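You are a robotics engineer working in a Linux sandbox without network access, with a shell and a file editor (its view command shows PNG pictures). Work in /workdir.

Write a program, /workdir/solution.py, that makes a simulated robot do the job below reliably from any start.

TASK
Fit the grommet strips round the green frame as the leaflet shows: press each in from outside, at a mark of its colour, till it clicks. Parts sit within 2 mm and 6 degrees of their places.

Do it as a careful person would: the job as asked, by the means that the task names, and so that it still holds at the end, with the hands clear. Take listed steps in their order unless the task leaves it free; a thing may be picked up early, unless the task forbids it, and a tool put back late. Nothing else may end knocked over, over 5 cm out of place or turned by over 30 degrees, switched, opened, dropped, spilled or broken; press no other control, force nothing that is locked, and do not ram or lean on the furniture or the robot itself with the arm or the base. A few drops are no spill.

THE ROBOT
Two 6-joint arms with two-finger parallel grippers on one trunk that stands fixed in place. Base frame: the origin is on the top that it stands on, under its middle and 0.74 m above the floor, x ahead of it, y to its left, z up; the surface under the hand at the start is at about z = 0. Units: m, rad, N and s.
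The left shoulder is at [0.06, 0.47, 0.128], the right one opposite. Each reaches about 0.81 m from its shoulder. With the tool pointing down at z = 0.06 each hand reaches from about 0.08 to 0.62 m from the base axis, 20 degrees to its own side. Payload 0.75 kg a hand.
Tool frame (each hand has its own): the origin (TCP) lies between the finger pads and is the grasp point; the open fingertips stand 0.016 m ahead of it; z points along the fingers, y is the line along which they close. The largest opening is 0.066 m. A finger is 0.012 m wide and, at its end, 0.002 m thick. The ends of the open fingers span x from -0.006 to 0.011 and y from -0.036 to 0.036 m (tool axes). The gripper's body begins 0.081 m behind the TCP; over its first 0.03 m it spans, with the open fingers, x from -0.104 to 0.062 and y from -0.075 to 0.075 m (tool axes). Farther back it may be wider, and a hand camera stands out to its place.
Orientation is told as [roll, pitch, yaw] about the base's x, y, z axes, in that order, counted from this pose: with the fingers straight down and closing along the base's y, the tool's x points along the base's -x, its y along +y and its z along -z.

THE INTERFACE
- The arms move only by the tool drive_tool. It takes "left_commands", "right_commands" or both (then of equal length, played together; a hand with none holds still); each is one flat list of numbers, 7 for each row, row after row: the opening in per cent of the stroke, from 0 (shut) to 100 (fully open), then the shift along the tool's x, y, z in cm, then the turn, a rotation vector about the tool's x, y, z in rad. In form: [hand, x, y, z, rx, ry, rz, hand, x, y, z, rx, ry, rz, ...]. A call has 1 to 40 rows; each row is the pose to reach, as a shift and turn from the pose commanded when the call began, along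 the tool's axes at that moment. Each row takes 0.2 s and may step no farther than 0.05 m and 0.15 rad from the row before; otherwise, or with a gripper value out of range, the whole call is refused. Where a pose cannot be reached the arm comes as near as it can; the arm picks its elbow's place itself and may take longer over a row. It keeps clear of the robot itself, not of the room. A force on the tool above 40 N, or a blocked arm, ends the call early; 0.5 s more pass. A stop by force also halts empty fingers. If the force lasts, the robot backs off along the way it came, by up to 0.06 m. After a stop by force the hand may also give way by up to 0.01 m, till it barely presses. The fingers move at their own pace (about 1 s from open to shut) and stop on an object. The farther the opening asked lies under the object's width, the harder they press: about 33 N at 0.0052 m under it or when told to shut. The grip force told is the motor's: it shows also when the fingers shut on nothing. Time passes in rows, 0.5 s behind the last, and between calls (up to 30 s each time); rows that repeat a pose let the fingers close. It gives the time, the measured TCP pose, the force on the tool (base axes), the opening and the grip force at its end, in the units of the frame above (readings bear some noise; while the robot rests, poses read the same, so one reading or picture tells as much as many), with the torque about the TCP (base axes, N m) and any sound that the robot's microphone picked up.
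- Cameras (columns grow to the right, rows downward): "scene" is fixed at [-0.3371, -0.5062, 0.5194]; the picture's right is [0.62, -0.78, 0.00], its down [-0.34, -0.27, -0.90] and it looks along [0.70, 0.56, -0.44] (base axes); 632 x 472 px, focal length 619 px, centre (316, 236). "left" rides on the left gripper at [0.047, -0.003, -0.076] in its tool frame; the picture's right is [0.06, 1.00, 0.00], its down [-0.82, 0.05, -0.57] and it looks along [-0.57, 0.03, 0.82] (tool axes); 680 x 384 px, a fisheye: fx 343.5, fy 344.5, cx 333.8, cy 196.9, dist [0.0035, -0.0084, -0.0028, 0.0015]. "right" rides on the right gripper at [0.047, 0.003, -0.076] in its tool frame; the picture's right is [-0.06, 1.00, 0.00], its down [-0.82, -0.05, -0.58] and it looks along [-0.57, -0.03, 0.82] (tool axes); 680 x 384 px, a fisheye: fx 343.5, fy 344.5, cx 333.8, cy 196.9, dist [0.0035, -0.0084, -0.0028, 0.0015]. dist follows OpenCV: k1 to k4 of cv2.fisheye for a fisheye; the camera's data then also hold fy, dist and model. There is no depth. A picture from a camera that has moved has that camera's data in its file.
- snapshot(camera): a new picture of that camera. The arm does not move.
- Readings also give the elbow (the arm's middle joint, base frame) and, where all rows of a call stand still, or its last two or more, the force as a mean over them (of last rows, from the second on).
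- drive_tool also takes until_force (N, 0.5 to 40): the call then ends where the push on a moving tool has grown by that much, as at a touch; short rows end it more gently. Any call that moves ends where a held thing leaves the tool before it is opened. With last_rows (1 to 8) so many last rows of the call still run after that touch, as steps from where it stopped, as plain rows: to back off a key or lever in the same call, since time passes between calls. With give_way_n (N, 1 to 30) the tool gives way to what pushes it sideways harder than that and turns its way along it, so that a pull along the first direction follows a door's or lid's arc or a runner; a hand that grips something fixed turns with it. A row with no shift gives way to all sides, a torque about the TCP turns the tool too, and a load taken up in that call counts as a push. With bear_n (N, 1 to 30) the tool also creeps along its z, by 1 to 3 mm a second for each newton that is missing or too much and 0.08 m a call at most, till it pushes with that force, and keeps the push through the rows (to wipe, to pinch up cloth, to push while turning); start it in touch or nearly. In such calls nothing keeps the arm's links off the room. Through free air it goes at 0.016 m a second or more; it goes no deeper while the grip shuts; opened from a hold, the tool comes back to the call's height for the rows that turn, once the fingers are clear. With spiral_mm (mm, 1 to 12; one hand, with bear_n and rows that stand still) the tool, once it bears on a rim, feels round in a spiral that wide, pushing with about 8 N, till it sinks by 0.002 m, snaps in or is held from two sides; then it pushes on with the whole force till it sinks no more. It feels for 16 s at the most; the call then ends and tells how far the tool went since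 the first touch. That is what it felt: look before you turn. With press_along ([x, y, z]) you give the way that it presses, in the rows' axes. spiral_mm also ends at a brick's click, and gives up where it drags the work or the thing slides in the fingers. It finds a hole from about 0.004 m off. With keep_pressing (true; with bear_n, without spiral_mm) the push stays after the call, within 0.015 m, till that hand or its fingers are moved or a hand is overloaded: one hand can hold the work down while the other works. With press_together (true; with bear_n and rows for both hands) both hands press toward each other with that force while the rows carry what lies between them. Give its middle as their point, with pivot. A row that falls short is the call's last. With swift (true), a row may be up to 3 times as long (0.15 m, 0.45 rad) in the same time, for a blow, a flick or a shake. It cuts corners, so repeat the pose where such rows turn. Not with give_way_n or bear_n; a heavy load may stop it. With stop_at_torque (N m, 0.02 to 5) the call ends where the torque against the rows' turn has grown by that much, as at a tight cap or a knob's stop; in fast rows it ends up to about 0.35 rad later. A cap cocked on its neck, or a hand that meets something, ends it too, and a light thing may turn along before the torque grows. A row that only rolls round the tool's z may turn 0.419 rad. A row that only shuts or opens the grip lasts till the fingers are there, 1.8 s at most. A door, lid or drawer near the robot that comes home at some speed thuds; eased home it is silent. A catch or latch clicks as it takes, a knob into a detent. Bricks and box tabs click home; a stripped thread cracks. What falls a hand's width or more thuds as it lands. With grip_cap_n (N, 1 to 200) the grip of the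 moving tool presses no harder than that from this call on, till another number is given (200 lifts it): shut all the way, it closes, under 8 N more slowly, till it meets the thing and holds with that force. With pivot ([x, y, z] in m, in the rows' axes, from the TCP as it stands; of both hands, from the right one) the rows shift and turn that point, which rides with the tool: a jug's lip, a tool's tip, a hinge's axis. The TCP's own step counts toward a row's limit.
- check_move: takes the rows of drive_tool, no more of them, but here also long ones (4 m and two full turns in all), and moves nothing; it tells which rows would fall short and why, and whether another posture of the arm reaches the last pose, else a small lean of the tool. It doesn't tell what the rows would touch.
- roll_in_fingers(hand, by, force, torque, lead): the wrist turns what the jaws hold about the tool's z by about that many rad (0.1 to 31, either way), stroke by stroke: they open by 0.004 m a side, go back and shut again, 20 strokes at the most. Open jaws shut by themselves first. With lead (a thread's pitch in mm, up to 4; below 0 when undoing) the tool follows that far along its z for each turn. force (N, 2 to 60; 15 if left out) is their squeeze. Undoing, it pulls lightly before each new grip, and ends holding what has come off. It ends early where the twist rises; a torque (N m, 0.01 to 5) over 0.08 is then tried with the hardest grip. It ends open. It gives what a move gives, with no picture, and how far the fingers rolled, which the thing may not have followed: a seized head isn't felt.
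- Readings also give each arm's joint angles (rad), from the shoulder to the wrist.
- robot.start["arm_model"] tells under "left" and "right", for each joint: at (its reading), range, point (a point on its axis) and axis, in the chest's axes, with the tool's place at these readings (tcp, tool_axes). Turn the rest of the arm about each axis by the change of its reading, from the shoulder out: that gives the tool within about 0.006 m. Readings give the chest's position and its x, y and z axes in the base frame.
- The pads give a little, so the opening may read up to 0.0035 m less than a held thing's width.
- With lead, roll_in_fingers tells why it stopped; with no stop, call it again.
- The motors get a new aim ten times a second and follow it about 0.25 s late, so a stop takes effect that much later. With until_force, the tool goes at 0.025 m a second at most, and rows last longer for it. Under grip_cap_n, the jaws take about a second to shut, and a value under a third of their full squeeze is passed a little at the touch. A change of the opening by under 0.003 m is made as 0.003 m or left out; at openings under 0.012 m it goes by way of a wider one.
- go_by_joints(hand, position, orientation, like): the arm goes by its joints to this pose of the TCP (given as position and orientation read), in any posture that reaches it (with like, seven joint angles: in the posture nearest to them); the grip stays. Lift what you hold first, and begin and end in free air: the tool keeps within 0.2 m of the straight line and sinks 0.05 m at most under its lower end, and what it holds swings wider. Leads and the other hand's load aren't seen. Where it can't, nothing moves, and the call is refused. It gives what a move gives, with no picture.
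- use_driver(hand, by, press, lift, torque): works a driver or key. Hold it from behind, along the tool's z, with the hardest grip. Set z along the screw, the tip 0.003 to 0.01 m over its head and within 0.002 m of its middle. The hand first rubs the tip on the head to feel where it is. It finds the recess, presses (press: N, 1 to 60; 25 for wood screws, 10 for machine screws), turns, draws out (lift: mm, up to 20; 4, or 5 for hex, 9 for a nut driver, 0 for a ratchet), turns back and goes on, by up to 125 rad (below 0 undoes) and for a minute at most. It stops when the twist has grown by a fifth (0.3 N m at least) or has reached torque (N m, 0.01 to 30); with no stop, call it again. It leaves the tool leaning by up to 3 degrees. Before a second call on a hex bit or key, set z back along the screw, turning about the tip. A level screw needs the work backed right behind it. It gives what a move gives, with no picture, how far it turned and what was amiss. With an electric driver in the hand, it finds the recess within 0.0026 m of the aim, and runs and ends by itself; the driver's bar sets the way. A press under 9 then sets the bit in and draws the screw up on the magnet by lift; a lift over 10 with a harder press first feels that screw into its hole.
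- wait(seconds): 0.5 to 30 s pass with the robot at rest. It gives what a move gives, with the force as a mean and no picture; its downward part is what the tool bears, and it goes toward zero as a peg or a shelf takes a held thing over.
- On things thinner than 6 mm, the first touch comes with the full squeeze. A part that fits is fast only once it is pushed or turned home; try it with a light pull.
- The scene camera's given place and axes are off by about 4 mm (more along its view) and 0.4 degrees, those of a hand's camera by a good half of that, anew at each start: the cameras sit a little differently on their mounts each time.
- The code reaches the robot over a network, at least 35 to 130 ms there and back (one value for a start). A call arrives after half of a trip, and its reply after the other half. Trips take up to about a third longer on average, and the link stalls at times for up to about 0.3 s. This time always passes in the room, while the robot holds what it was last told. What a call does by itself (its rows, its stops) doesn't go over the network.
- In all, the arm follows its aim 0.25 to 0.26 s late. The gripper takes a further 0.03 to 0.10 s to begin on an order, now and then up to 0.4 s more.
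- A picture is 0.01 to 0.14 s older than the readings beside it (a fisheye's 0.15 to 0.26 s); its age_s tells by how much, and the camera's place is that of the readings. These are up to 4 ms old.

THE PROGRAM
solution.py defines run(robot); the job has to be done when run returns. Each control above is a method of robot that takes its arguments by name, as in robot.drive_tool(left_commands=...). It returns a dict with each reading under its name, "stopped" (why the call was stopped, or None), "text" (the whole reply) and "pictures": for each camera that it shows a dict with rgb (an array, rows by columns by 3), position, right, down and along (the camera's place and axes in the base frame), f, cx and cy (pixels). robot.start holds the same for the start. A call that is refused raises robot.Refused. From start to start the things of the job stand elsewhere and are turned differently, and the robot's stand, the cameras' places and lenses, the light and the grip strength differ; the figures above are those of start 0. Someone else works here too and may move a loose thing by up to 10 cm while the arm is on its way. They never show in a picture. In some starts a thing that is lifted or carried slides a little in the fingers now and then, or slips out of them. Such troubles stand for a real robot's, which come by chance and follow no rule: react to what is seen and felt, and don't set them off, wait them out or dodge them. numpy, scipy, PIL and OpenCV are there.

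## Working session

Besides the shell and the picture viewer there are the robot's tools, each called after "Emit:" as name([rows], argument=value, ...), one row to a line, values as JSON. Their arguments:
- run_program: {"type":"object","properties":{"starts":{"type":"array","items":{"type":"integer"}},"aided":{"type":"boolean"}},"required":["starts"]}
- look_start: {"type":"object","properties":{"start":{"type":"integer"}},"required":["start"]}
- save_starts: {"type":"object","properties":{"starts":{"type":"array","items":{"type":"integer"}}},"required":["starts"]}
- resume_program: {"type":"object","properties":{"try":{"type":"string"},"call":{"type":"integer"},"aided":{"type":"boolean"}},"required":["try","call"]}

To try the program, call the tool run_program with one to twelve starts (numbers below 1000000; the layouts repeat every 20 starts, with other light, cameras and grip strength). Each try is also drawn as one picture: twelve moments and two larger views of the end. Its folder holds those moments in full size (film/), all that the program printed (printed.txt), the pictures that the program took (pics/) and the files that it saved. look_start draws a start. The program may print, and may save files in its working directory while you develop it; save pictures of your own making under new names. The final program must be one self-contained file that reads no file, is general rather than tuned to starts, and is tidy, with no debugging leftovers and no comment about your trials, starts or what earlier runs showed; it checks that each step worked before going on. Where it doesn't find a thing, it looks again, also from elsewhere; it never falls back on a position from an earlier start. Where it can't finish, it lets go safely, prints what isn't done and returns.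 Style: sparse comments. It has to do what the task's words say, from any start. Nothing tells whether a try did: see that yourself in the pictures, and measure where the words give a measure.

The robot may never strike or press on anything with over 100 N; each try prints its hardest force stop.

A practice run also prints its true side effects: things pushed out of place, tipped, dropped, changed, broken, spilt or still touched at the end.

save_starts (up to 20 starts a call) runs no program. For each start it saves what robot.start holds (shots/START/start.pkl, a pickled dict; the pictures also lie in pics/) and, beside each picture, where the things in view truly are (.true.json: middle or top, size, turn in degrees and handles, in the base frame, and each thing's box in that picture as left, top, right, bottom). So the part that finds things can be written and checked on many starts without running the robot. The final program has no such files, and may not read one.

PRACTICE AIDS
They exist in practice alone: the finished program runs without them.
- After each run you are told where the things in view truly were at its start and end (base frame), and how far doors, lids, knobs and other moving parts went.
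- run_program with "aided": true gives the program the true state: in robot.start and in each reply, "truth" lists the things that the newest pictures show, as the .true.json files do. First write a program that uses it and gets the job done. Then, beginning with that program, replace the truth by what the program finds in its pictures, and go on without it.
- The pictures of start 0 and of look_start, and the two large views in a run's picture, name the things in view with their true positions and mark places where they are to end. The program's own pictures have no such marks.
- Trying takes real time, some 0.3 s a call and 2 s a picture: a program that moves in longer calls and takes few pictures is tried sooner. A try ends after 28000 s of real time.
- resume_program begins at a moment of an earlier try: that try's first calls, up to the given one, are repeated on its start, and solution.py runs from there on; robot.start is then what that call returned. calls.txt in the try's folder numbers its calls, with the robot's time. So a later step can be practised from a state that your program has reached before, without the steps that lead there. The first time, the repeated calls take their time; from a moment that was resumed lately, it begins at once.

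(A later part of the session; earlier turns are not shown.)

Emit:
run_program(starts=[0], aided=true)

```text
start 0: the program ran to its end; ended at 24 s after 31 calls; force stops 0; side effects: none; picture: runs/003_start0/film.png
truly, at the start (base frame, m): frame jig middle [0.34, 0.309, 0.049], turned -90.0 degrees; short grommet strip middle [0.278, -0.312, 0.013], turned -87.0 degrees; short grommet strip middle [0.275, -0.25, 0.013], turned -87.0 degrees; medium grommet strip middle [0.336, -0.309, 0.013], turned -87.0 degrees; medium grommet strip middle [0.333, -0.247, 0.013], turned -87.0 degrees; long grommet strip middle [0.393, -0.295, 0.013], turned -87.0 degrees; long grommet strip middle [0.388, -0.213, 0.013], turned -87.0 degrees; long grommet strip middle [0.384, -0.131, 0.013], turned -87.0 degrees; long grommet strip middle [0.438, -0.292, 0.013], turned -87.0 degrees; long grommet strip middle [0.433, -0.21, 0.013], turned -87.0 degrees; long grommet strip middle [0.428, -0.129, 0.013], turned -87.0 degrees; medium grommet strip middle [0.329, -0.185, 0.013], turned -87.0 degrees; medium grommet strip middle [0.326, -0.123, 0.013], turned -87.0 degrees; short grommet strip middle [0.271, -0.188, 0.013], turned -87.0 degrees; short grommet strip middle [0.268, -0.127, 0.013], turned -87.0 degrees; grommet strip board middle [0.34, -0.216, 0.006], turned -87.0 degrees
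truly, at the end (base frame, m): frame jig middle [0.34, 0.309, 0.049], turned -90.0 degrees; short grommet strip middle [0.278, -0.312, 0.013], turned -87.0 degrees; short grommet strip middle [0.275, -0.25, 0.013], turned -87.0 degrees; medium grommet strip middle [0.336, -0.309, 0.013], turned -87.0 degrees; medium grommet strip middle [0.333, -0.247, 0.013], turned -87.0 degrees; long grommet strip middle [0.393, -0.295, 0.013], turned -87.0 degrees; long grommet strip middle [0.388, -0.213, 0.013], turned -87.0 degrees; long grommet strip middle [0.384, -0.131, 0.013], turned -87.0 degrees; long grommet strip middle [0.438, -0.292, 0.013], turned -87.0 degrees; long grommet strip middle [0.433, -0.21, 0.013], turned -87.0 degrees; long grommet strip middle [0.428, -0.129, 0.013], turned -87.0 degrees; medium grommet strip middle [0.329, -0.185, 0.013], turned -87.0 degrees; medium grommet strip middle [0.326, -0.123, 0.013], turned -87.0 degrees; short grommet strip middle [0.271, -0.188, 0.013], turned -87.0 degrees; short grommet strip middle [0.268, -0.127, 0.013], turned -87.0 degrees; grommet strip board middle [0.34, -0.216, 0.006], turned -87.0 degrees
eys(['stopped', 'text', 'taken', 'truth', 'pictures']) 0.6949937343597412
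[{'name': 'frame jig', 'centre': [0.34, 0.309, 0.049], 'size': [0.668, 0.217, 0.097], 'yaw': -90.0, 'tilt': 0, 'foot_top_z': [0.0, 0.097]}, {'name': 'short grommet strip', 'centre': [0.278, -0.312, 0.013], 'size': [0.017, 0.01, 0.014], 'yaw': -87.0, 'tilt': 90, 'foot_top_z': [0.008, 0.018]}, {'name': 'short grommet strip', 'centre': [0.275, -0.25, 0.013], 'size': [0.017, 0.01, 0.014], 'yaw': -87.0, 'tilt': 90, 'foot_top_z': [0.008, 0.018]}, {'name': 'medium grommet strip', 'centre': [0.336, -0.309, 0.013], 'size': [0.027, 0.01, 0.014], 'yaw': -87.0, 'tilt': 90, 'foot_top_z': [0.008, 0.018]}, {'name': 'medium grommet strip', 'centre': [0.333, -0.247, 0.013], 'size': [0.027, 0.01, 0.014], 'yaw': -87.0, 'tilt': 90, 'foot_top_z': [0.008, 0.018]}, {'name': 'long grommet strip', 'centre': [0.393, -0.295, 0.013], 'size': [0.036, 0.01, 0.014], 'yaw': -87.0, 'tilt': 90, 'foot_top_z': [0.008, 0.018]}, {'name': 'long grommet strip', 'centre': [0.388, -0.213, 0.013], 'size': [0.036, 0.01, 0.014], 'yaw': -87.0, 'tilt': 90, 'foot_top_z': [0.008, 0.018]}, {'name': 'long grommet strip', 'centre': [0.384, -0.131, 0.013], 'size': [0.036, 0.01, 0.014], 'yaw': -87.0, 'tilt': 90, 'foot_top_z': [0.008, 0.018]}, {'name': 'long grommet strip', 'centre': [0.438, -0.292, 0.013], 'size': [0.036, 0.01, 0.014], 'yaw': -87.0, 'tilt': 90, 'foot_top_z': [0.008, 0.018]}, {'name': 'long grommet strip', 'centre': [0.433, -0.21, 0.013], 'size': [0.036, 0.01, 0.014], 'yaw': -87.0, 'tilt': 90, 'foot_top_z': [0.008, 0.018]}, {'name': 'long grommet strip', 'centre': [0.428, -0.129, 0.013], 'size': [0.036, 0.01, 0.014], 'yaw': -87.0, 'tilt': 90, 'foot_top_z': [0.008, 0.018]}, {'name': 'medium grommet strip', 'centre': [0.329, -0.185, 0.013], 'size': [0.027, 0.01, 0.014], 'yaw': -87.0, 'tilt': 90, 'foot_top_z':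 [0.008, 0.018]}, {'name': 'medium grommet strip', 'centre': [0.326, -0.123, 0.013], 'size': [0.027, 0.01, 0.014], 'yaw': -87.0, 'tilt': 90, 'foot_top_z': [0.008, 0.018]}, {'name': 'short grommet strip', 'centre': [0.271, -0.188, 0.013], 'size': [0.017, 0.01, 0.014], 'yaw': -87.0, 'tilt': 90, 'foot_top_z': [0.008, 0.018]}, {'name': 'short grommet strip', 'centre': [0.268, -0.127, 0.013], 'size': [0.017, 0.01, 0.014], 'yaw': -87.0, 'tilt': 90, 'foot_top_z': [0.008, 0.018]}, {'name': 'grommet strip board', 'centre': [0.34, -0.216, 0.006], 'size': [0.25, 0.23, 0.011], 'yaw': -87.0, 'tilt': 0, 'foot_top_z': [0.0, 0.011]}]
```

```bash
cd /workdir; ls -R runs/003_start0 | head -90; cut -c1-400 runs/003_start0/printed.txt | head -60; cat runs/003_start0/calls.txt | cut -c1-200 | head
```

```text
runs/003_start0:
a.pkl
a1.pkl
b0.pkl
b1.pkl
b2.pkl
b3.pkl
b4.pkl
b5.pkl
c.pkl
c1.pkl
c2.pkl
c3.pkl
calls.txt
d0.pkl
d1.pkl
d2.pkl
film
film.png
pics
printed.txt
solution.py

runs/003_start0/film:
00_0s.png
01_0s.png
02_6s.png
03_6s.png
04_12s.png
05_12s.png
06_17s.png
07_17s.png
08_23s.png
09_23s.png
10_24s.png
11_24s.png

runs/003_start0/pics:
000_left.json
000_left.png
000_right.json
000_right.png
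000_scene.json
000_scene.png
002_left.json
002_left.png
004_left.json
004_left.png
006_left.json
006_left.png
009_left.json
009_left.png
011_left.json
011_left.png
013_left.json
013_left.png
015_left.json
015_left.png
018_left.json
018_left.png
021_left.json
021_left.png
023_left.json
023_left.png
026_left.json
026_left.png
028_left.json
028_left.png
030_right.json
030_right.png
032_right.json
032_right.png
035_right.json
035_right.png
dict_keys(['stopped', 'text', 't', 'left_position', 'left_orientation', 'left_force', 'left_torque', 'left_gripper_width', 'left_finger_force', 'left_joint angles', 'left_elbow', 'right_position', 'right_orientation', 'right_force', 'right_torque', 'right_gripper_width', 'right_finger_force', 'right_joint angles', 'right_elbow', 'chest position', 'chest axes', 'truth', 'pictures', 'arm_model'])
[{'name': 'frame jig', 'centre': [0.34, 0.309, 0.049], 'size': [0.668, 0.217, 0.097], 'yaw': -90.0, 'tilt': 0, 'foot_top_z': [0.0, 0.097]}, {'name': 'short grommet strip', 'centre': [0.278, -0.312, 0.013], 'size': [0.017, 0.01, 0.014], 'yaw': -87.0, 'tilt': 90, 'foot_top_z': [0.008, 0.018]}, {'name': 'short grommet strip', 'centre': [0.275, -0.25, 0.013], 'size': [0.017, 0.01, 0.014], 'yaw': -87.0
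t: 1.6
left_position: [0.3407, 0.0987, 0.2367]
left_orientation: [0.003, -0.491, 0.0]
left_force: [4.2, -9.6, 2.2]
left_torque: [-0.03, 0.08, -0.03]
left_gripper_width: 0.066
left_finger_force: 0.0
left_joint angles: [1.105, 0.194, 0.0, 1.372, -0.445, 1.367, 1.15]
left_elbow: [0.1119, 0.366, 0.411]
right_position: [0.4011, -0.3116, 0.2426]
right_orientation: [-0.012, 0.019, 0.002]
right_force: [-3.3, -1.9, -1.7]
right_torque: [0.06, -0.06, 0.05]
right_gripper_width: 0.066
right_finger_force: 0.0
right_joint angles: [0.436, 0.073, 0.0, 1.433, -0.003, 1.658, 0.433]
right_elbow: [0.1339, -0.436, 0.4229]
left joints allow a turn about the tool's z of: [4.189, -1.745]
chest position: [-0.0001, -0.0, 0.128]
chest axes: [[1.0, 0.0, 0.0], [0.0, 1.0, 0.0], [0.0, 0.0, 1.0]] []
a taken dict_keys(['stopped', 'text', 'taken', 'truth', 'pictures']) 0.7462644577026367
a1 taken dict_keys(['stopped', 'text', 'taken', 'truth', 'pictures']) 0.6042444705963135
b0 taken dict_keys(['stopped', 'text', 'taken', 'truth', 'pictures']) 0.6375491619110107
b1 taken dict_keys(['stopped', 'text', 'taken', 'truth', 'pictures']) 0.6293191909790039
b2 taken dict_keys(['stopped', 'text', 'taken', 'truth', 'pictures']) 0.6490271091461182
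b3 taken dict_keys(['stopped', 'text', 'taken', 'truth', 'pictures']) 0.6513960361480713
b4 taken dict_keys(['stopped', 'text', 'taken', 'truth', 'pictures']) 0.7317347526550293
b5 taken dict_keys(['stopped', 'text', 'taken', 'truth', 'pictures']) 0.7164068222045898
c taken dict_keys(['stopped', 'text', 'taken', 'truth', 'pictures']) 0.6367278099060059
c1 taken dict_keys(['stopped', 'text', 'taken', 'truth', 'pictures']) 0.5885212421417236
c2 taken dict_keys(['stopped', 'text', 'taken', 'truth', 'pictures']) 0.6751928329467773
c3 taken dict_keys(['stopped', 'text', 'taken', 'truth', 'pictures']) 0.5921914577484131
d0 taken dict_keys(['stopped', 'text', 'taken', 'truth', 'pictures']) 0.6068034172058105
d1 taken dict_keys(['stopped', 'text', 'taken', 'truth', 'pictures']) 0.5981571674346924
d2 taken dict_keys(['stopped', 'text', 'taken', 'truth', 'pictures']) 0.6949937343597412
[{'name': 'frame jig', 'centre': [0.34, 0.309, 0.049], 'size': [0.668, 0.217, 0.097], 'yaw': -90.0, 'tilt': 0, 'foot_top_z': [0.0, 0.097]}, {'name': 'short grommet strip', 'centre': [0.278, -0.312, 0.013], 'size': [0.017, 0.01, 0.014], 'yaw': -87.0, 'tilt': 90, 'foot_top_z': [0.008, 0.018]}, {'name': 'short grommet strip', 'centre': [0.275, -0.25, 0.013], 'size': [0.017, 0.01, 0.014], 'yaw': -87.0
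1 1.6 s drive_tool
2 1.7 s snapshot
3 3.1 s drive_tool
4 3.2 s snapshot
5 4.8 s drive_tool
6 4.9 s snapshot
7 6.1 s drive_tool
8 6.2 s snapshot
9 7.0 s drive_tool
10 7.1 s snapshot
```

View /workdir/runs/003_start0/film.png

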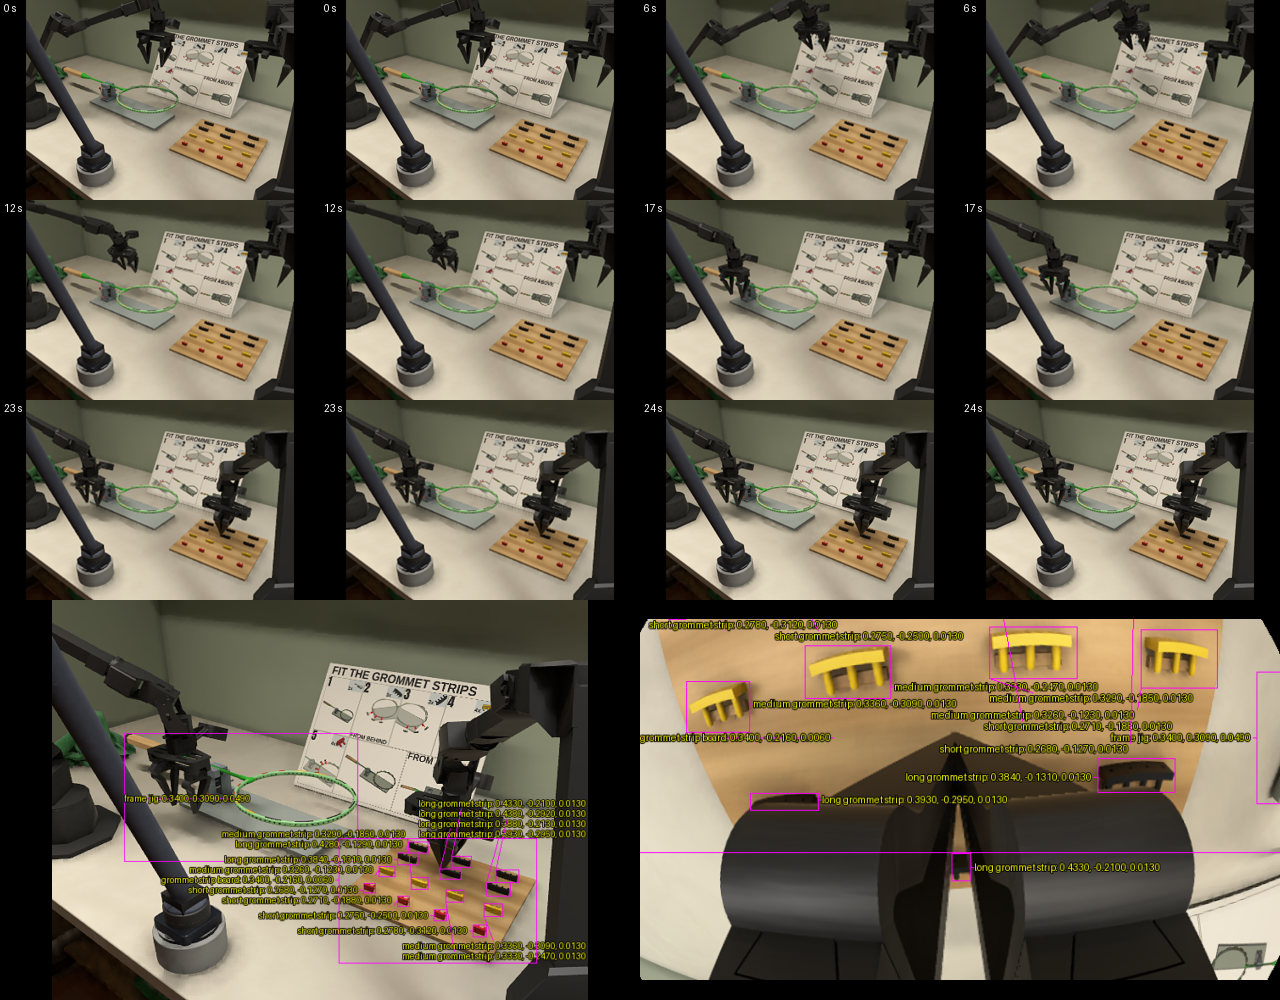

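```bash
cd /workdir; python3 -c "
import pickle,cv2,numpy as np
def L(n):
    o=pickle.load(open(f'runs/003_start0/{n}.pkl','rb')); p=list(o['pictures'].values())[0]; return p['rgb'][::-1,::-1,::-1]
m=np.vstack([np.hstack([L(a),L(b)]) for a,b in [('a','a1'),('b0','b1'),('b2','b3'),('b4','b5')]])
cv2.imwrite('tmp/m.png',m)
m=np.vstack([np.hstack([L(a),L(b)]) for a,b in [('c','c1'),('c2','c3'),('d0','d1')]])
cv2.imwrite('tmp/m2.png',m[::-1,::-1])
"
```

```text
(no output)
```

View /workdir/tmp/m.png

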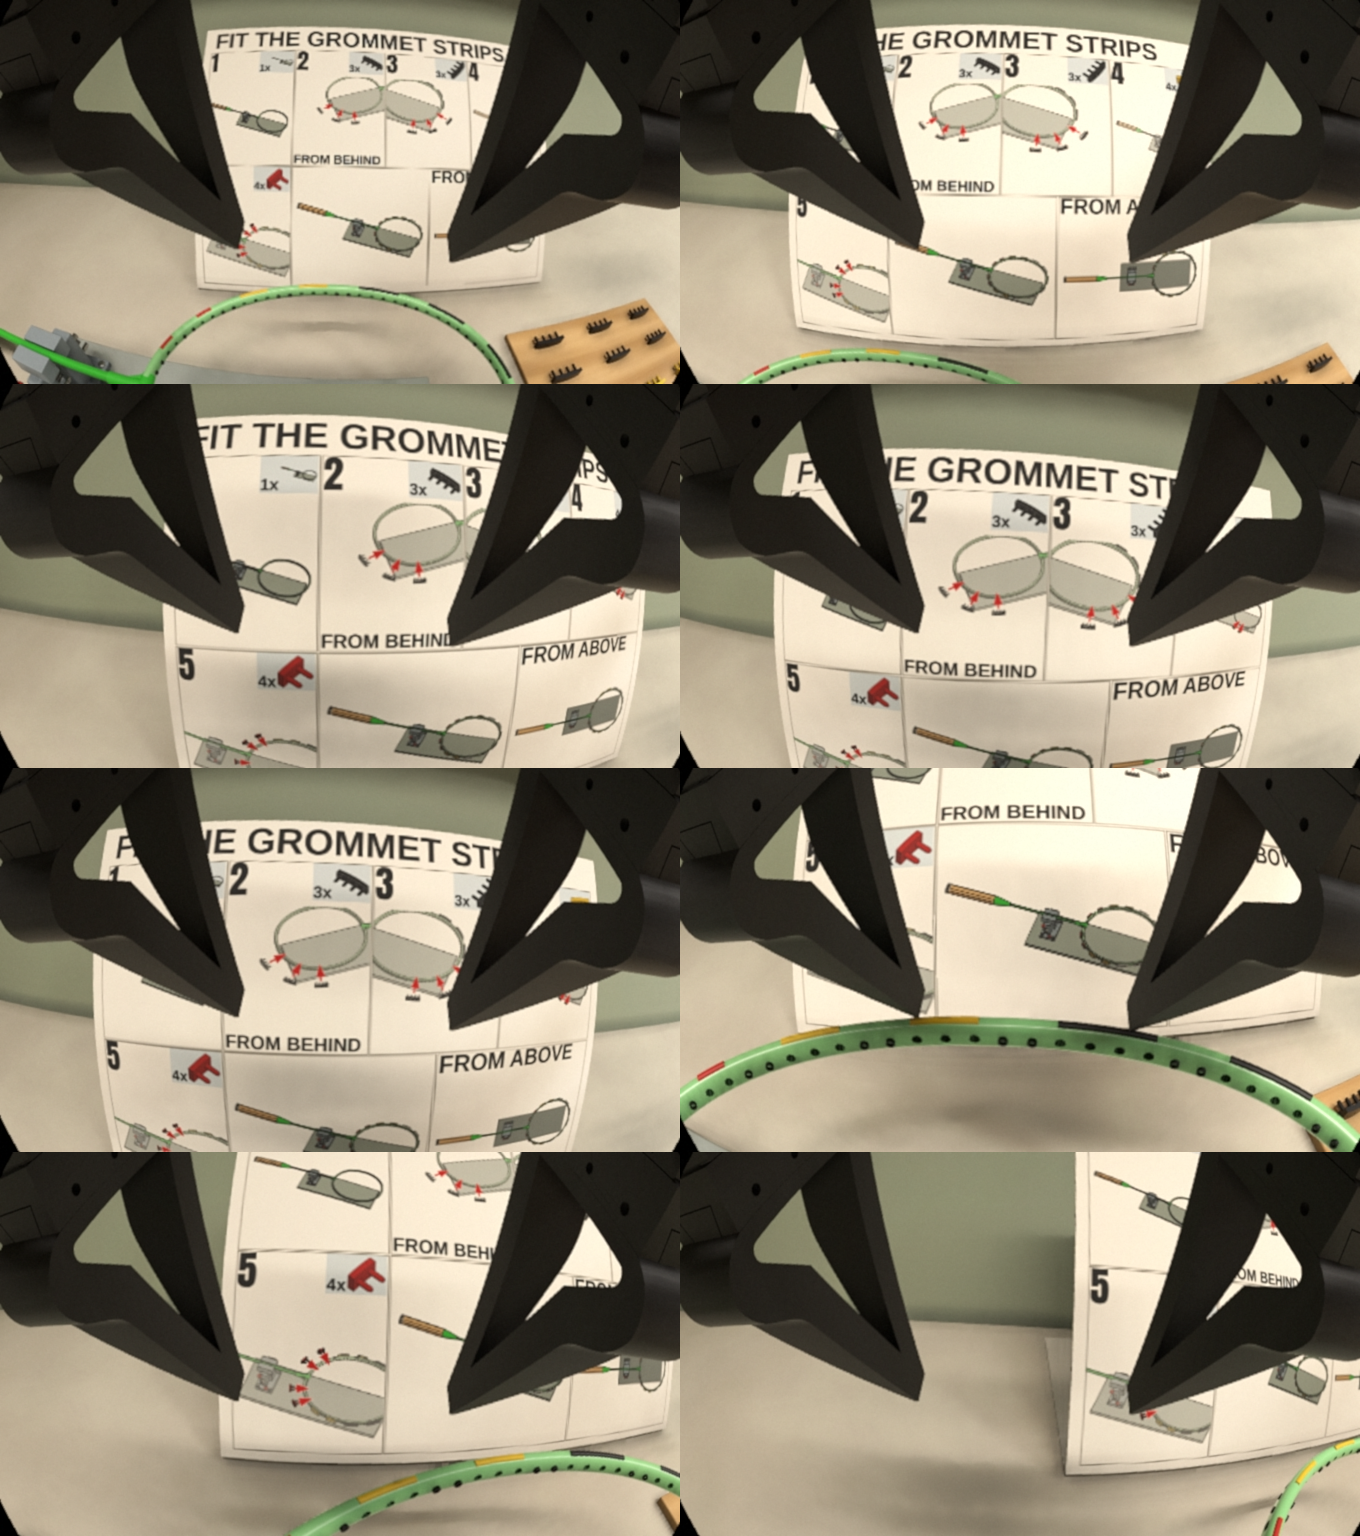

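View /workdir/tmp/m2.png

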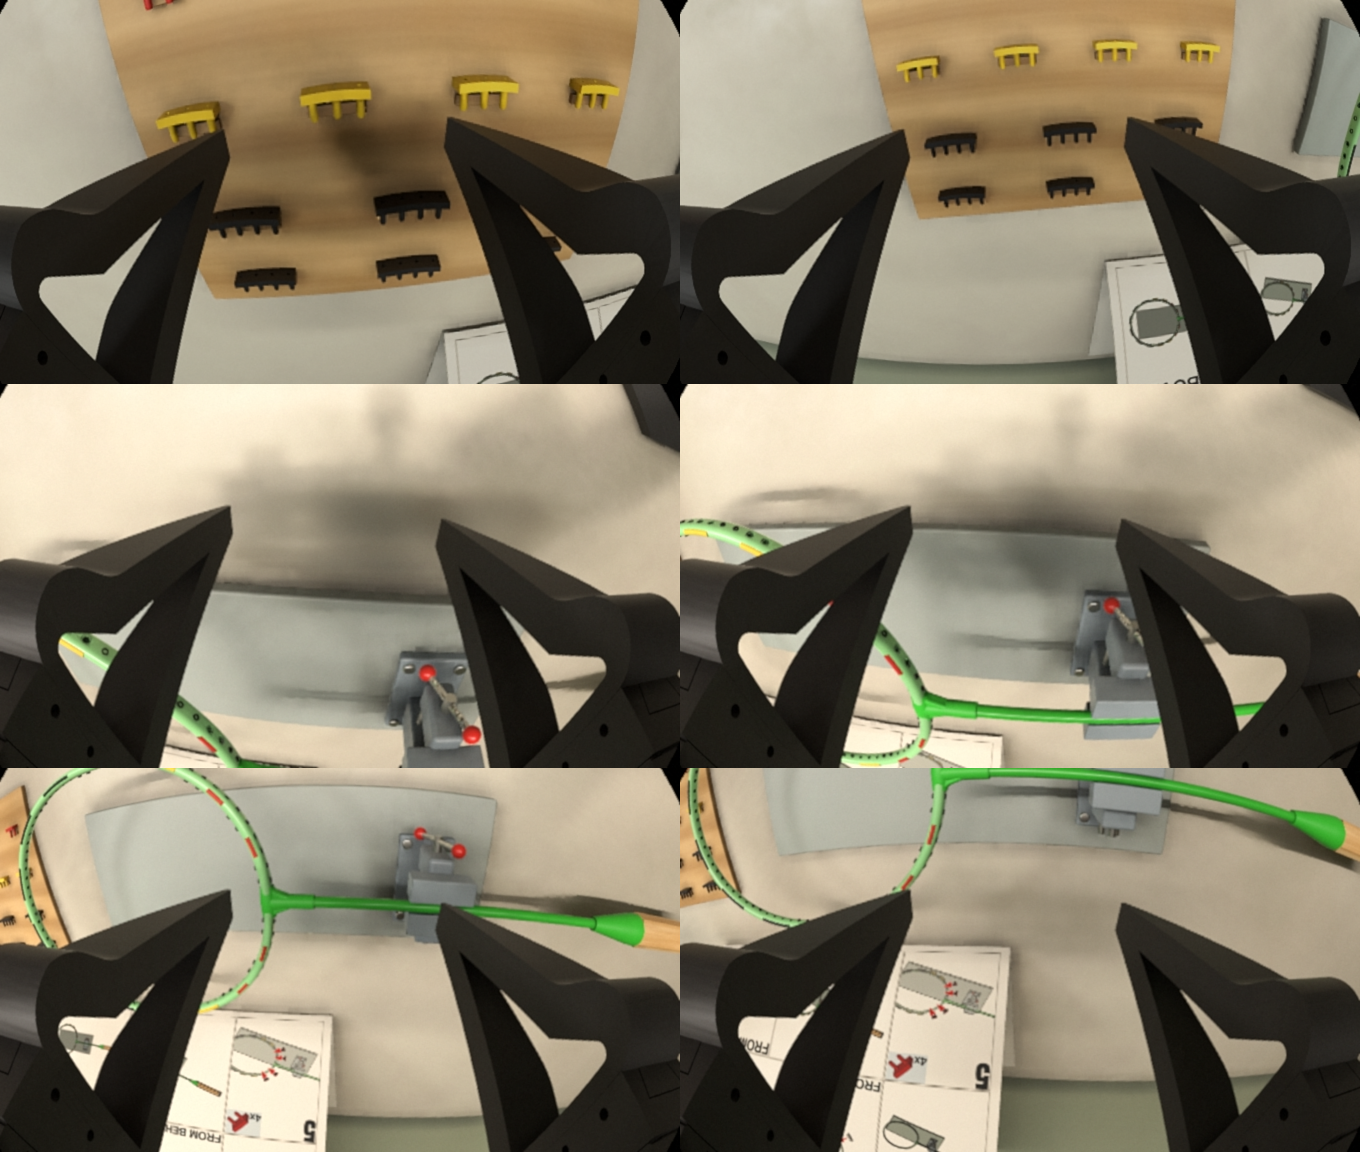

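```bash
cd /workdir; cat > dev/lib0.py <<'EOF'
import numpy as np, cv2, pickle, time
from scipy.spatial.transform import Rotation as Rot
R0=np.diag([-1.,1,-1])
def rpy(r,p,y): return Rot.from_euler('xyz',[r,p,y]).as_matrix()@R0
def tool(yaw,pitch=0.): return rpy(0,pitch,yaw)
LOG=[]
class Arm:
    def __init__(s,robot,side):
        s.r=robot; s.side=side; s.last=robot.start; s.g=100
    def meas(s):
        return np.array(s.last[s.side+'_position']), rpy(*s.last[s.side+'_orientation'])
    def rel(s,d,w=(0,0,0),g=None,step=0.035,ang=0.13,hold=0,**kw):
        d=np.array(d,float); w=np.array(w,float); g=s.g if g is None else g
        n=int(max(1,np.ceil(np.linalg.norm(d)/step),np.ceil(np.linalg.norm(w)/ang)))
        rows=[[g,*(d*100*k/n),*(w*k/n)] for k in range(1,n+1)]
        rows+= [rows[-1]]*hold
        s.last=s.r.drive_tool(**{s.side+'_commands':[float(v) for r in rows for v in r]},**kw); s.g=g
        LOG.append(('move',s.side,d,w,g,kw,{k:v for k,v in s.last.items() if k not in('pictures',)}))
        return s.last
    def go(s,p,R=None,n=1,**kw):
        for i in range(n):
            p0,Rm=s.meas()
            o=s.rel(Rm.T@(np.array(p)-p0), (0,0,0) if R is None else Rot.from_matrix(Rm.T@R).as_rotvec(),**kw)
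        return o
    def shot(s,name,cam=None):
        o=s.r.snapshot(camera=cam or s.side)
        LOG.append(('shot',s.side,name,o['pictures'][cam or s.side],{k:v for k,v in s.last.items() if k not in('pictures',)},o.get('truth')))
        return o['pictures'][cam or s.side]
def dump(): pickle.dump(LOG,open('log.pkl','wb'))
EOF
cat dev/lib0.py > solution.py; cat >> solution.py <<'EOF'
def run(robot):
  try:
    L=Arm(robot,'left'); Rr=Arm(robot,'right')
    C=np.array([0.34,0.10]); a,b=0.105,0.125
    def place(th,off,z):
        p=C+np.array([a*np.cos(th),b*np.sin(th)]); n=np.array([b*np.cos(th),a*np.sin(th)]); n/=np.linalg.norm(n)
        return np.array([*(p+n*off),z]), np.arctan2(-n[1],-n[0])
    L.go([0.33,0.10,0.28],tool(0),n=2,hold=1); L.shot('top0')
    L.go([0.28,0.10,0.25],tool(0,0.4),n=2,hold=1); L.shot('top1')
    L.go([0.33,0.10,0.25],tool(0,0.5),n=2,hold=1); L.shot('top2')
    p,y=place(np.radians(240),0.0,0.2); L.go(p,tool(y))
    for d in range(240,-31,-15):
        p,y=place(np.radians(d),0.005,0.125)
        L.go(p,tool(y),n=2,hold=1); L.shot('L%d'%d)
    L.go(p+[0,0,0.1]); L.go([0.3,0.3,0.25],tool(-1.5))
    p,y=place(np.radians(210),0.0,0.2); Rr.go(p,tool(y))
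    for d in range(210,331,15):
        p,y=place(np.radians(d),0.005,0.125)
        Rr.go(p,tool(y),n=2,hold=1); Rr.shot('R%d'%d)
    Rr.go(p+[0,0,0.05]); Rr.go([0.35,-0.2,0.15],tool(0))
    for nm,c in (('long',[0.388,-0.213]),('med',[0.333,-0.247]),('short',[0.271,-0.188])):
        for j,(yaw,pitch,dx,z) in enumerate([(0,0,0.0,0.05),(0,0.45,0.0,0.045),(0,-0.5,0.02,0.045),(1.57,0,0.0,0.05),(1.57,-0.5,0.02,0.045),(3.0,-0.3,0.02,0.045),(1.57,0,0,0.06),(0,0,0,0.06)]):
            Rr.go([c[0]+dx*np.cos(yaw),c[1]+dx*np.sin(yaw),z],tool(yaw,pitch),n=2,hold=1); Rr.shot(nm+str(j))
  finally: dump()
EOF
```

```text
(no output)
```

Emit:
run_program(starts=[0])

```text
start 0: the program ran to its end; ended at 175 s after 171 calls; force stops 0; side effects: none; picture: runs/004_start0/film.png
truly, at the start (base frame, m): frame jig middle [0.34, 0.309, 0.049], turned -90.0 degrees; short grommet strip middle [0.278, -0.312, 0.013], turned -87.0 degrees; short grommet strip middle [0.275, -0.25, 0.013], turned -87.0 degrees; medium grommet strip middle [0.336, -0.309, 0.013], turned -87.0 degrees; medium grommet strip middle [0.333, -0.247, 0.013], turned -87.0 degrees; long grommet strip middle [0.393, -0.295, 0.013], turned -87.0 degrees; long grommet strip middle [0.388, -0.213, 0.013], turned -87.0 degrees; long grommet strip middle [0.384, -0.131, 0.013], turned -87.0 degrees; long grommet strip middle [0.438, -0.292, 0.013], turned -87.0 degrees; long grommet strip middle [0.433, -0.21, 0.013], turned -87.0 degrees; long grommet strip middle [0.428, -0.129, 0.013], turned -87.0 degrees; medium grommet strip middle [0.329, -0.185, 0.013], turned -87.0 degrees; medium grommet strip middle [0.326, -0.123, 0.013], turned -87.0 degrees; short grommet strip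 middle [0.271, -0.188, 0.013], turned -87.0 degrees; short grommet strip middle [0.268, -0.127, 0.013], turned -87.0 degrees; grommet strip board middle [0.34, -0.216, 0.006], turned -87.0 degrees
truly, at the end (base frame, m): frame jig middle [0.34, 0.309, 0.049], turned -90.0 degrees; short grommet strip middle [0.278, -0.312, 0.013], turned -87.0 degrees; short grommet strip middle [0.275, -0.25, 0.013], turned -87.0 degrees; medium grommet strip middle [0.336, -0.309, 0.013], turned -87.0 degrees; medium grommet strip middle [0.333, -0.247, 0.013], turned -87.0 degrees; long grommet strip middle [0.393, -0.295, 0.013], turned -87.0 degrees; long grommet strip middle [0.388, -0.213, 0.013], turned -87.0 degrees; long grommet strip middle [0.384, -0.131, 0.013], turned -87.0 degrees; long grommet strip middle [0.438, -0.292, 0.013], turned -87.0 degrees; long grommet strip middle [0.433, -0.21, 0.013], turned -87.0 degrees; long grommet strip middle [0.428, -0.129, 0.013], turned -87.0 degrees; medium grommet strip middle [0.329, -0.185, 0.013], turned -87.0 degrees; medium grommet strip middle [0.326, -0.123, 0.013], turned -87.0 degrees; short grommet strip middle [0.27, -0.158, 0.013], turned -85.0 degrees; short grommet strip middle [0.268, -0.127, 0.013], turned -87.0 degrees; grommet strip board middle [0.34, -0.216, 0.006], turned -87.0 degrees
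```

```bash
cd /workdir; cat > dev/view.py <<'EOF'
import pickle,cv2,numpy as np,sys
def shots(run): return {e[2]:e for e in pickle.load(open(f'/workdir/runs/{run}/log.pkl','rb')) if e[0]=='shot'}
def montage(ims,cols,out='/workdir/tmp/m.png',labels=None):
    ims=[np.ascontiguousarray(i) for i in ims]
    if labels:
        for i,l in zip(ims,labels): cv2.putText(i,str(l),(4,16),0,0.5,(255,0,255),1,cv2.LINE_AA)
    while len(ims)%cols: ims.append(np.zeros_like(ims[0]))
    cv2.imwrite(out,np.vstack([np.hstack(ims[r:r+cols]) for r in range(0,len(ims),cols)])[:,:,::-1])
EOF
cd dev; python3 -c "
from view import *
S=shots('004_start0')
n=['top0','top1','top2','L180','L135','L105','L60','R270']
montage([S[k][3]['rgb'] for k in n],2,labels=n)
n=['long0','long1','long2','long3','med0','med1','med4','med5','short0','short1','short3','short5']
montage([cv2.resize(S[k][3]['rgb'][0:240,190:490],None,fx=1.6,fy=1.6,interpolation=cv2.INTER_CUBIC) for k in n],4,'../tmp/m2.png',labels=n)
for k,e in S.items(): print(k,e[4][e[1]+'_position'],e[4][e[1]+'_orientation'])
" | head -40
```

```text
top0 [0.3302, 0.1012, 0.2787] [0.007, 0.009, -0.003]
top1 [0.2791, 0.1006, 0.2509] [-0.004, 0.402, 0.002]
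top2 [0.3235, 0.1016, 0.2457] [0.01, 0.496, 0.016]
L240 [0.2848, -0.0123, 0.1209] [0.001, -0.002, 0.971]
L225 [0.2611, 0.008, 0.1254] [-0.002, 0.002, 0.7]
L210 [0.244, 0.0349, 0.1255] [-0.002, -0.002, 0.449]
L195 [0.2329, 0.0664, 0.1256] [-0.002, 0.0, 0.211]
L180 [0.2297, 0.1009, 0.1251] [0.0, 0.003, 0.002]
L165 [0.2343, 0.1335, 0.1251] [-0.001, 0.0, -0.223]
L150 [0.2442, 0.1654, 0.1259] [-0.002, -0.004, -0.455]
L135 [0.2641, 0.1934, 0.1248] [0.003, 0.0, -0.7]
L120 [0.2831, 0.2121, 0.1244] [0.002, 0.0, -0.969]
L105 [0.3117, 0.2269, 0.1249] [0.0, 0.006, -1.267]
L90 [0.3397, 0.2303, 0.1246] [0.0, 0.004, -1.566]
L75 [0.3704, 0.2246, 0.1247] [-0.002, -0.002, -1.881]
L60 [0.3952, 0.213, 0.1245] [0.0, 0.004, -2.175]
L45 [0.4196, 0.1928, 0.125] [0.0, -0.004, -2.442]
L30 [0.4359, 0.1653, 0.1252] [-0.005, 0.004, -2.691]
L15 [0.4468, 0.1329, 0.1245] [0.002, 0.0, -2.92]
L0 [0.4505, 0.1, 0.1255] [-0.002, 0.0, -3.142]
L-15 [0.4461, 0.0659, 0.126] [0.0, 0.002, 2.92]
L-30 [0.4348, 0.0363, 0.1238] [0.0, -0.002, 2.685]
R210 [0.2439, 0.0359, 0.1257] [0.002, -0.005, 0.449]
R225 [0.2599, 0.009, 0.1246] [0.005, 0.0, 0.705]
R240 [0.2858, -0.0124, 0.1259] [0.0, 0.0, 0.965]
R255 [0.3106, -0.0263, 0.125] [-0.002, 0.004, 1.267]
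R270 [0.3411, -0.0303, 0.1252] [0.002, 0.002, 1.569]
R285 [0.3684, -0.0254, 0.1245] [0.003, 0.0, 1.883]
R300 [0.3956, -0.0122, 0.1131] [0.016, 0.007, 2.17]
R315 [0.4003, -0.0091, 0.128] [-0.005, -0.004, 2.237]
R330 [0.4003, -0.0091, 0.127] [-0.005, -0.003, 2.248]
long0 [0.3872, -0.2156, 0.0475] [-0.007, 0.005, -0.005]
long1 [0.388, -0.2125, 0.0454] [0.0, 0.454, 0.004]
long2 [0.4084, -0.213, 0.045] [0.004, -0.501, -0.002]
long3 [0.3869, -0.2118, 0.05] [0.0, 0.002, 1.576]
long4 [0.3881, -0.1927, 0.0448] [0.001, -0.502, 1.571]
long5 [0.3676, -0.2102, 0.0456] [0.007, -0.3, 3.004]
long6 [0.3882, -0.2126, 0.0601] [0.003, -0.001, 1.573]
long7 [0.3871, -0.2112, 0.0612] [0.005, -0.002, 0.002]
med0 [0.3328, -0.2478, 0.0506] [-0.005, -0.002, -0.002]
```

View /workdir/tmp/m.png

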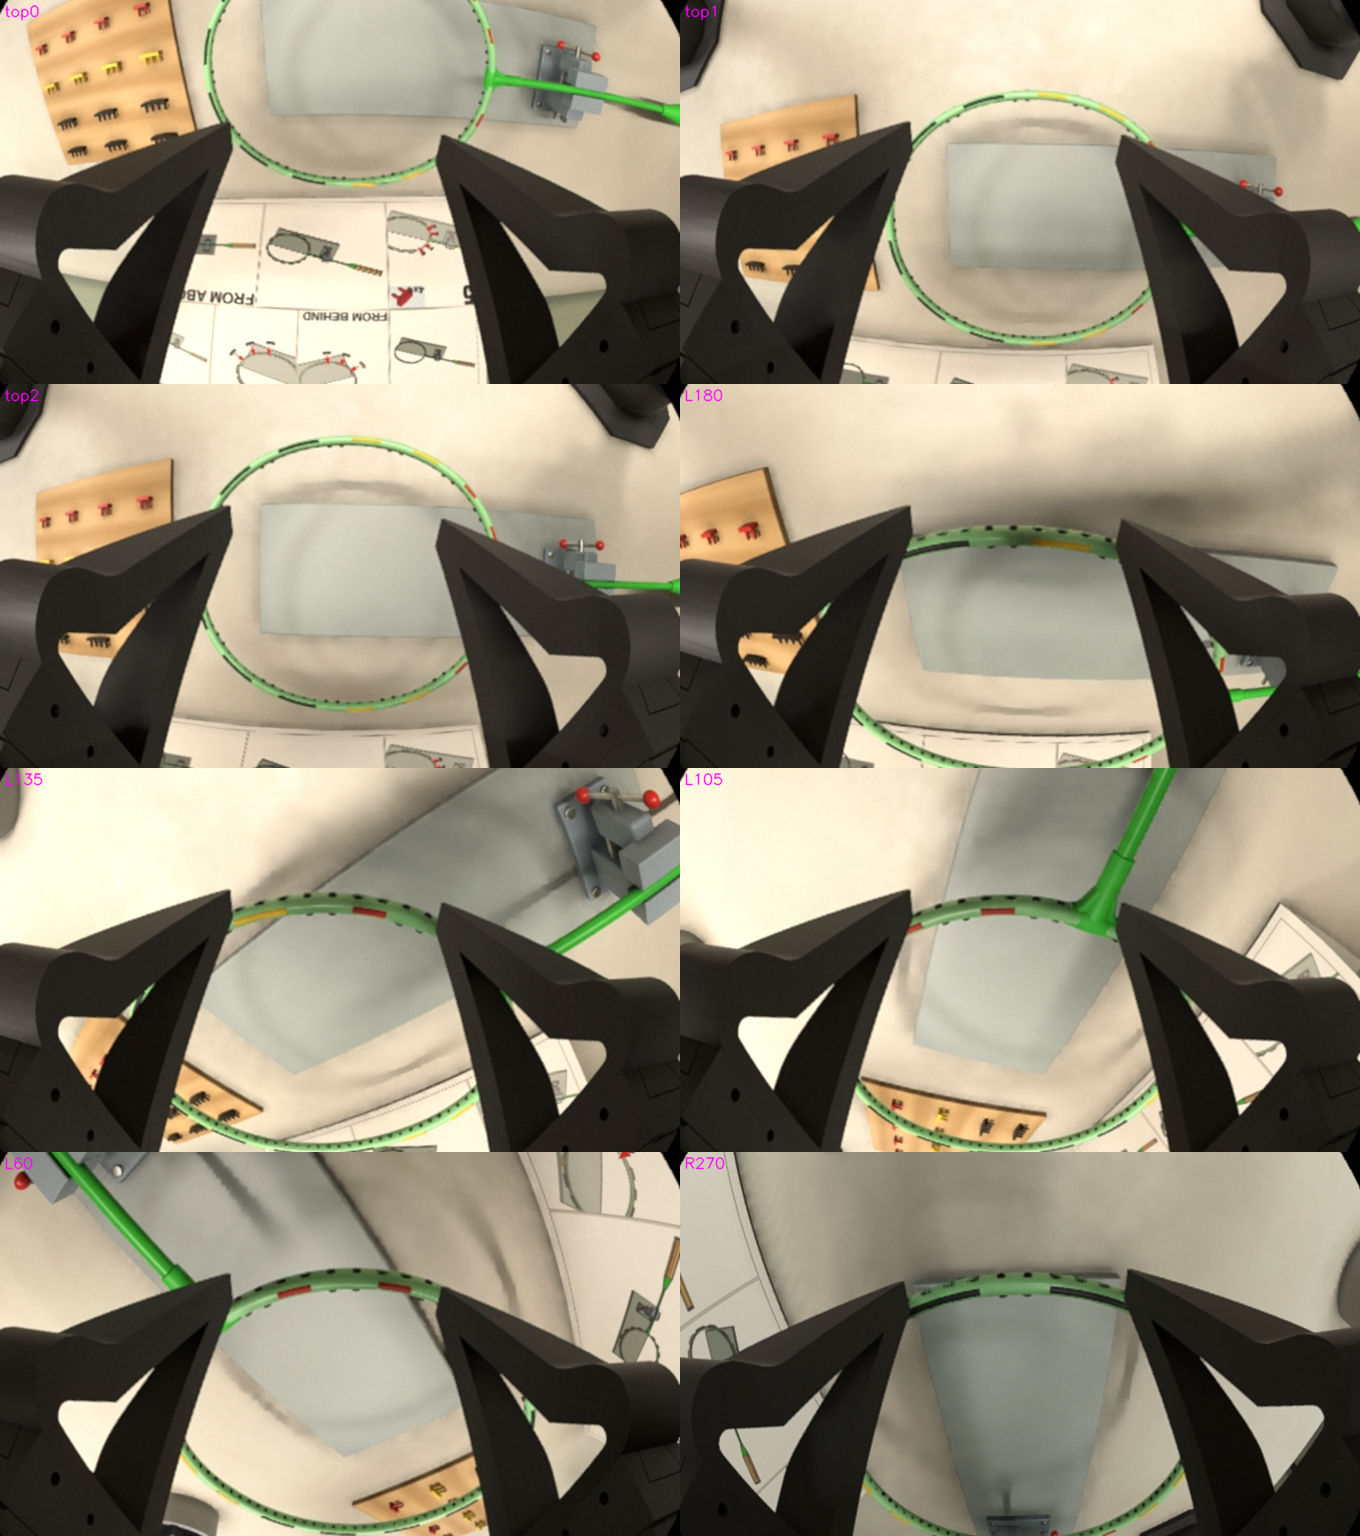

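View /workdir/tmp/m2.png

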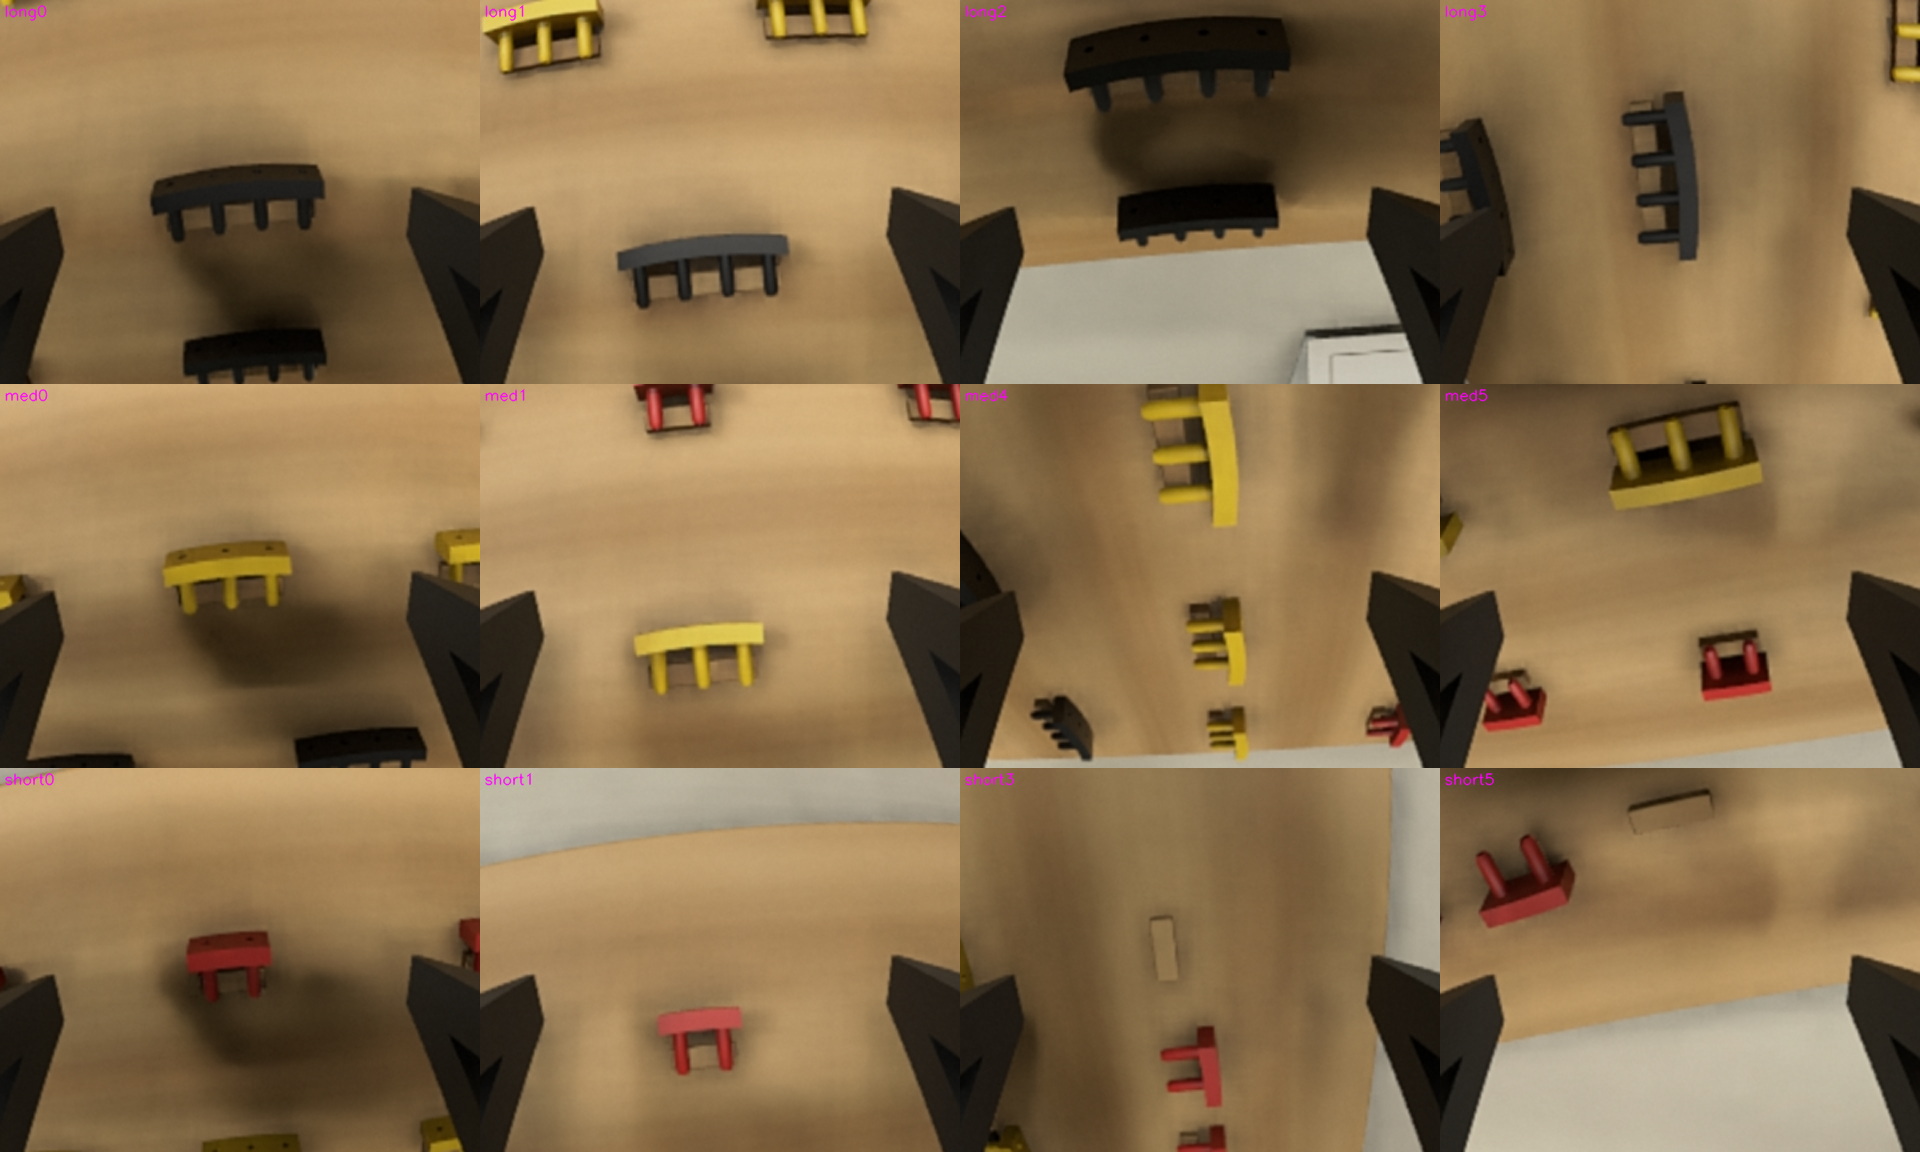

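```bash
cd /workdir/dev; python3 -c "
from view import *
S=shots('004_start0')
n=['L210','L180','L165','L135','L105','L60','L0','R270']
montage([cv2.resize(S[k][3]['rgb'][95:195,220:455],None,fx=4,fy=4,interpolation=cv2.INTER_CUBIC) for k in n],2,'../tmp/m2.png',labels=n)
o=pickle.load(open('../runs/003_start0/b3.pkl','rb'))['pictures']['left']['rgb']
cv2.imwrite('../tmp/m.png',cv2.resize(o[0:160,100:580,::-1],None,fx=4,fy=4,interpolation=cv2.INTER_CUBIC))
" | head -40
```

```text
(no output)
```

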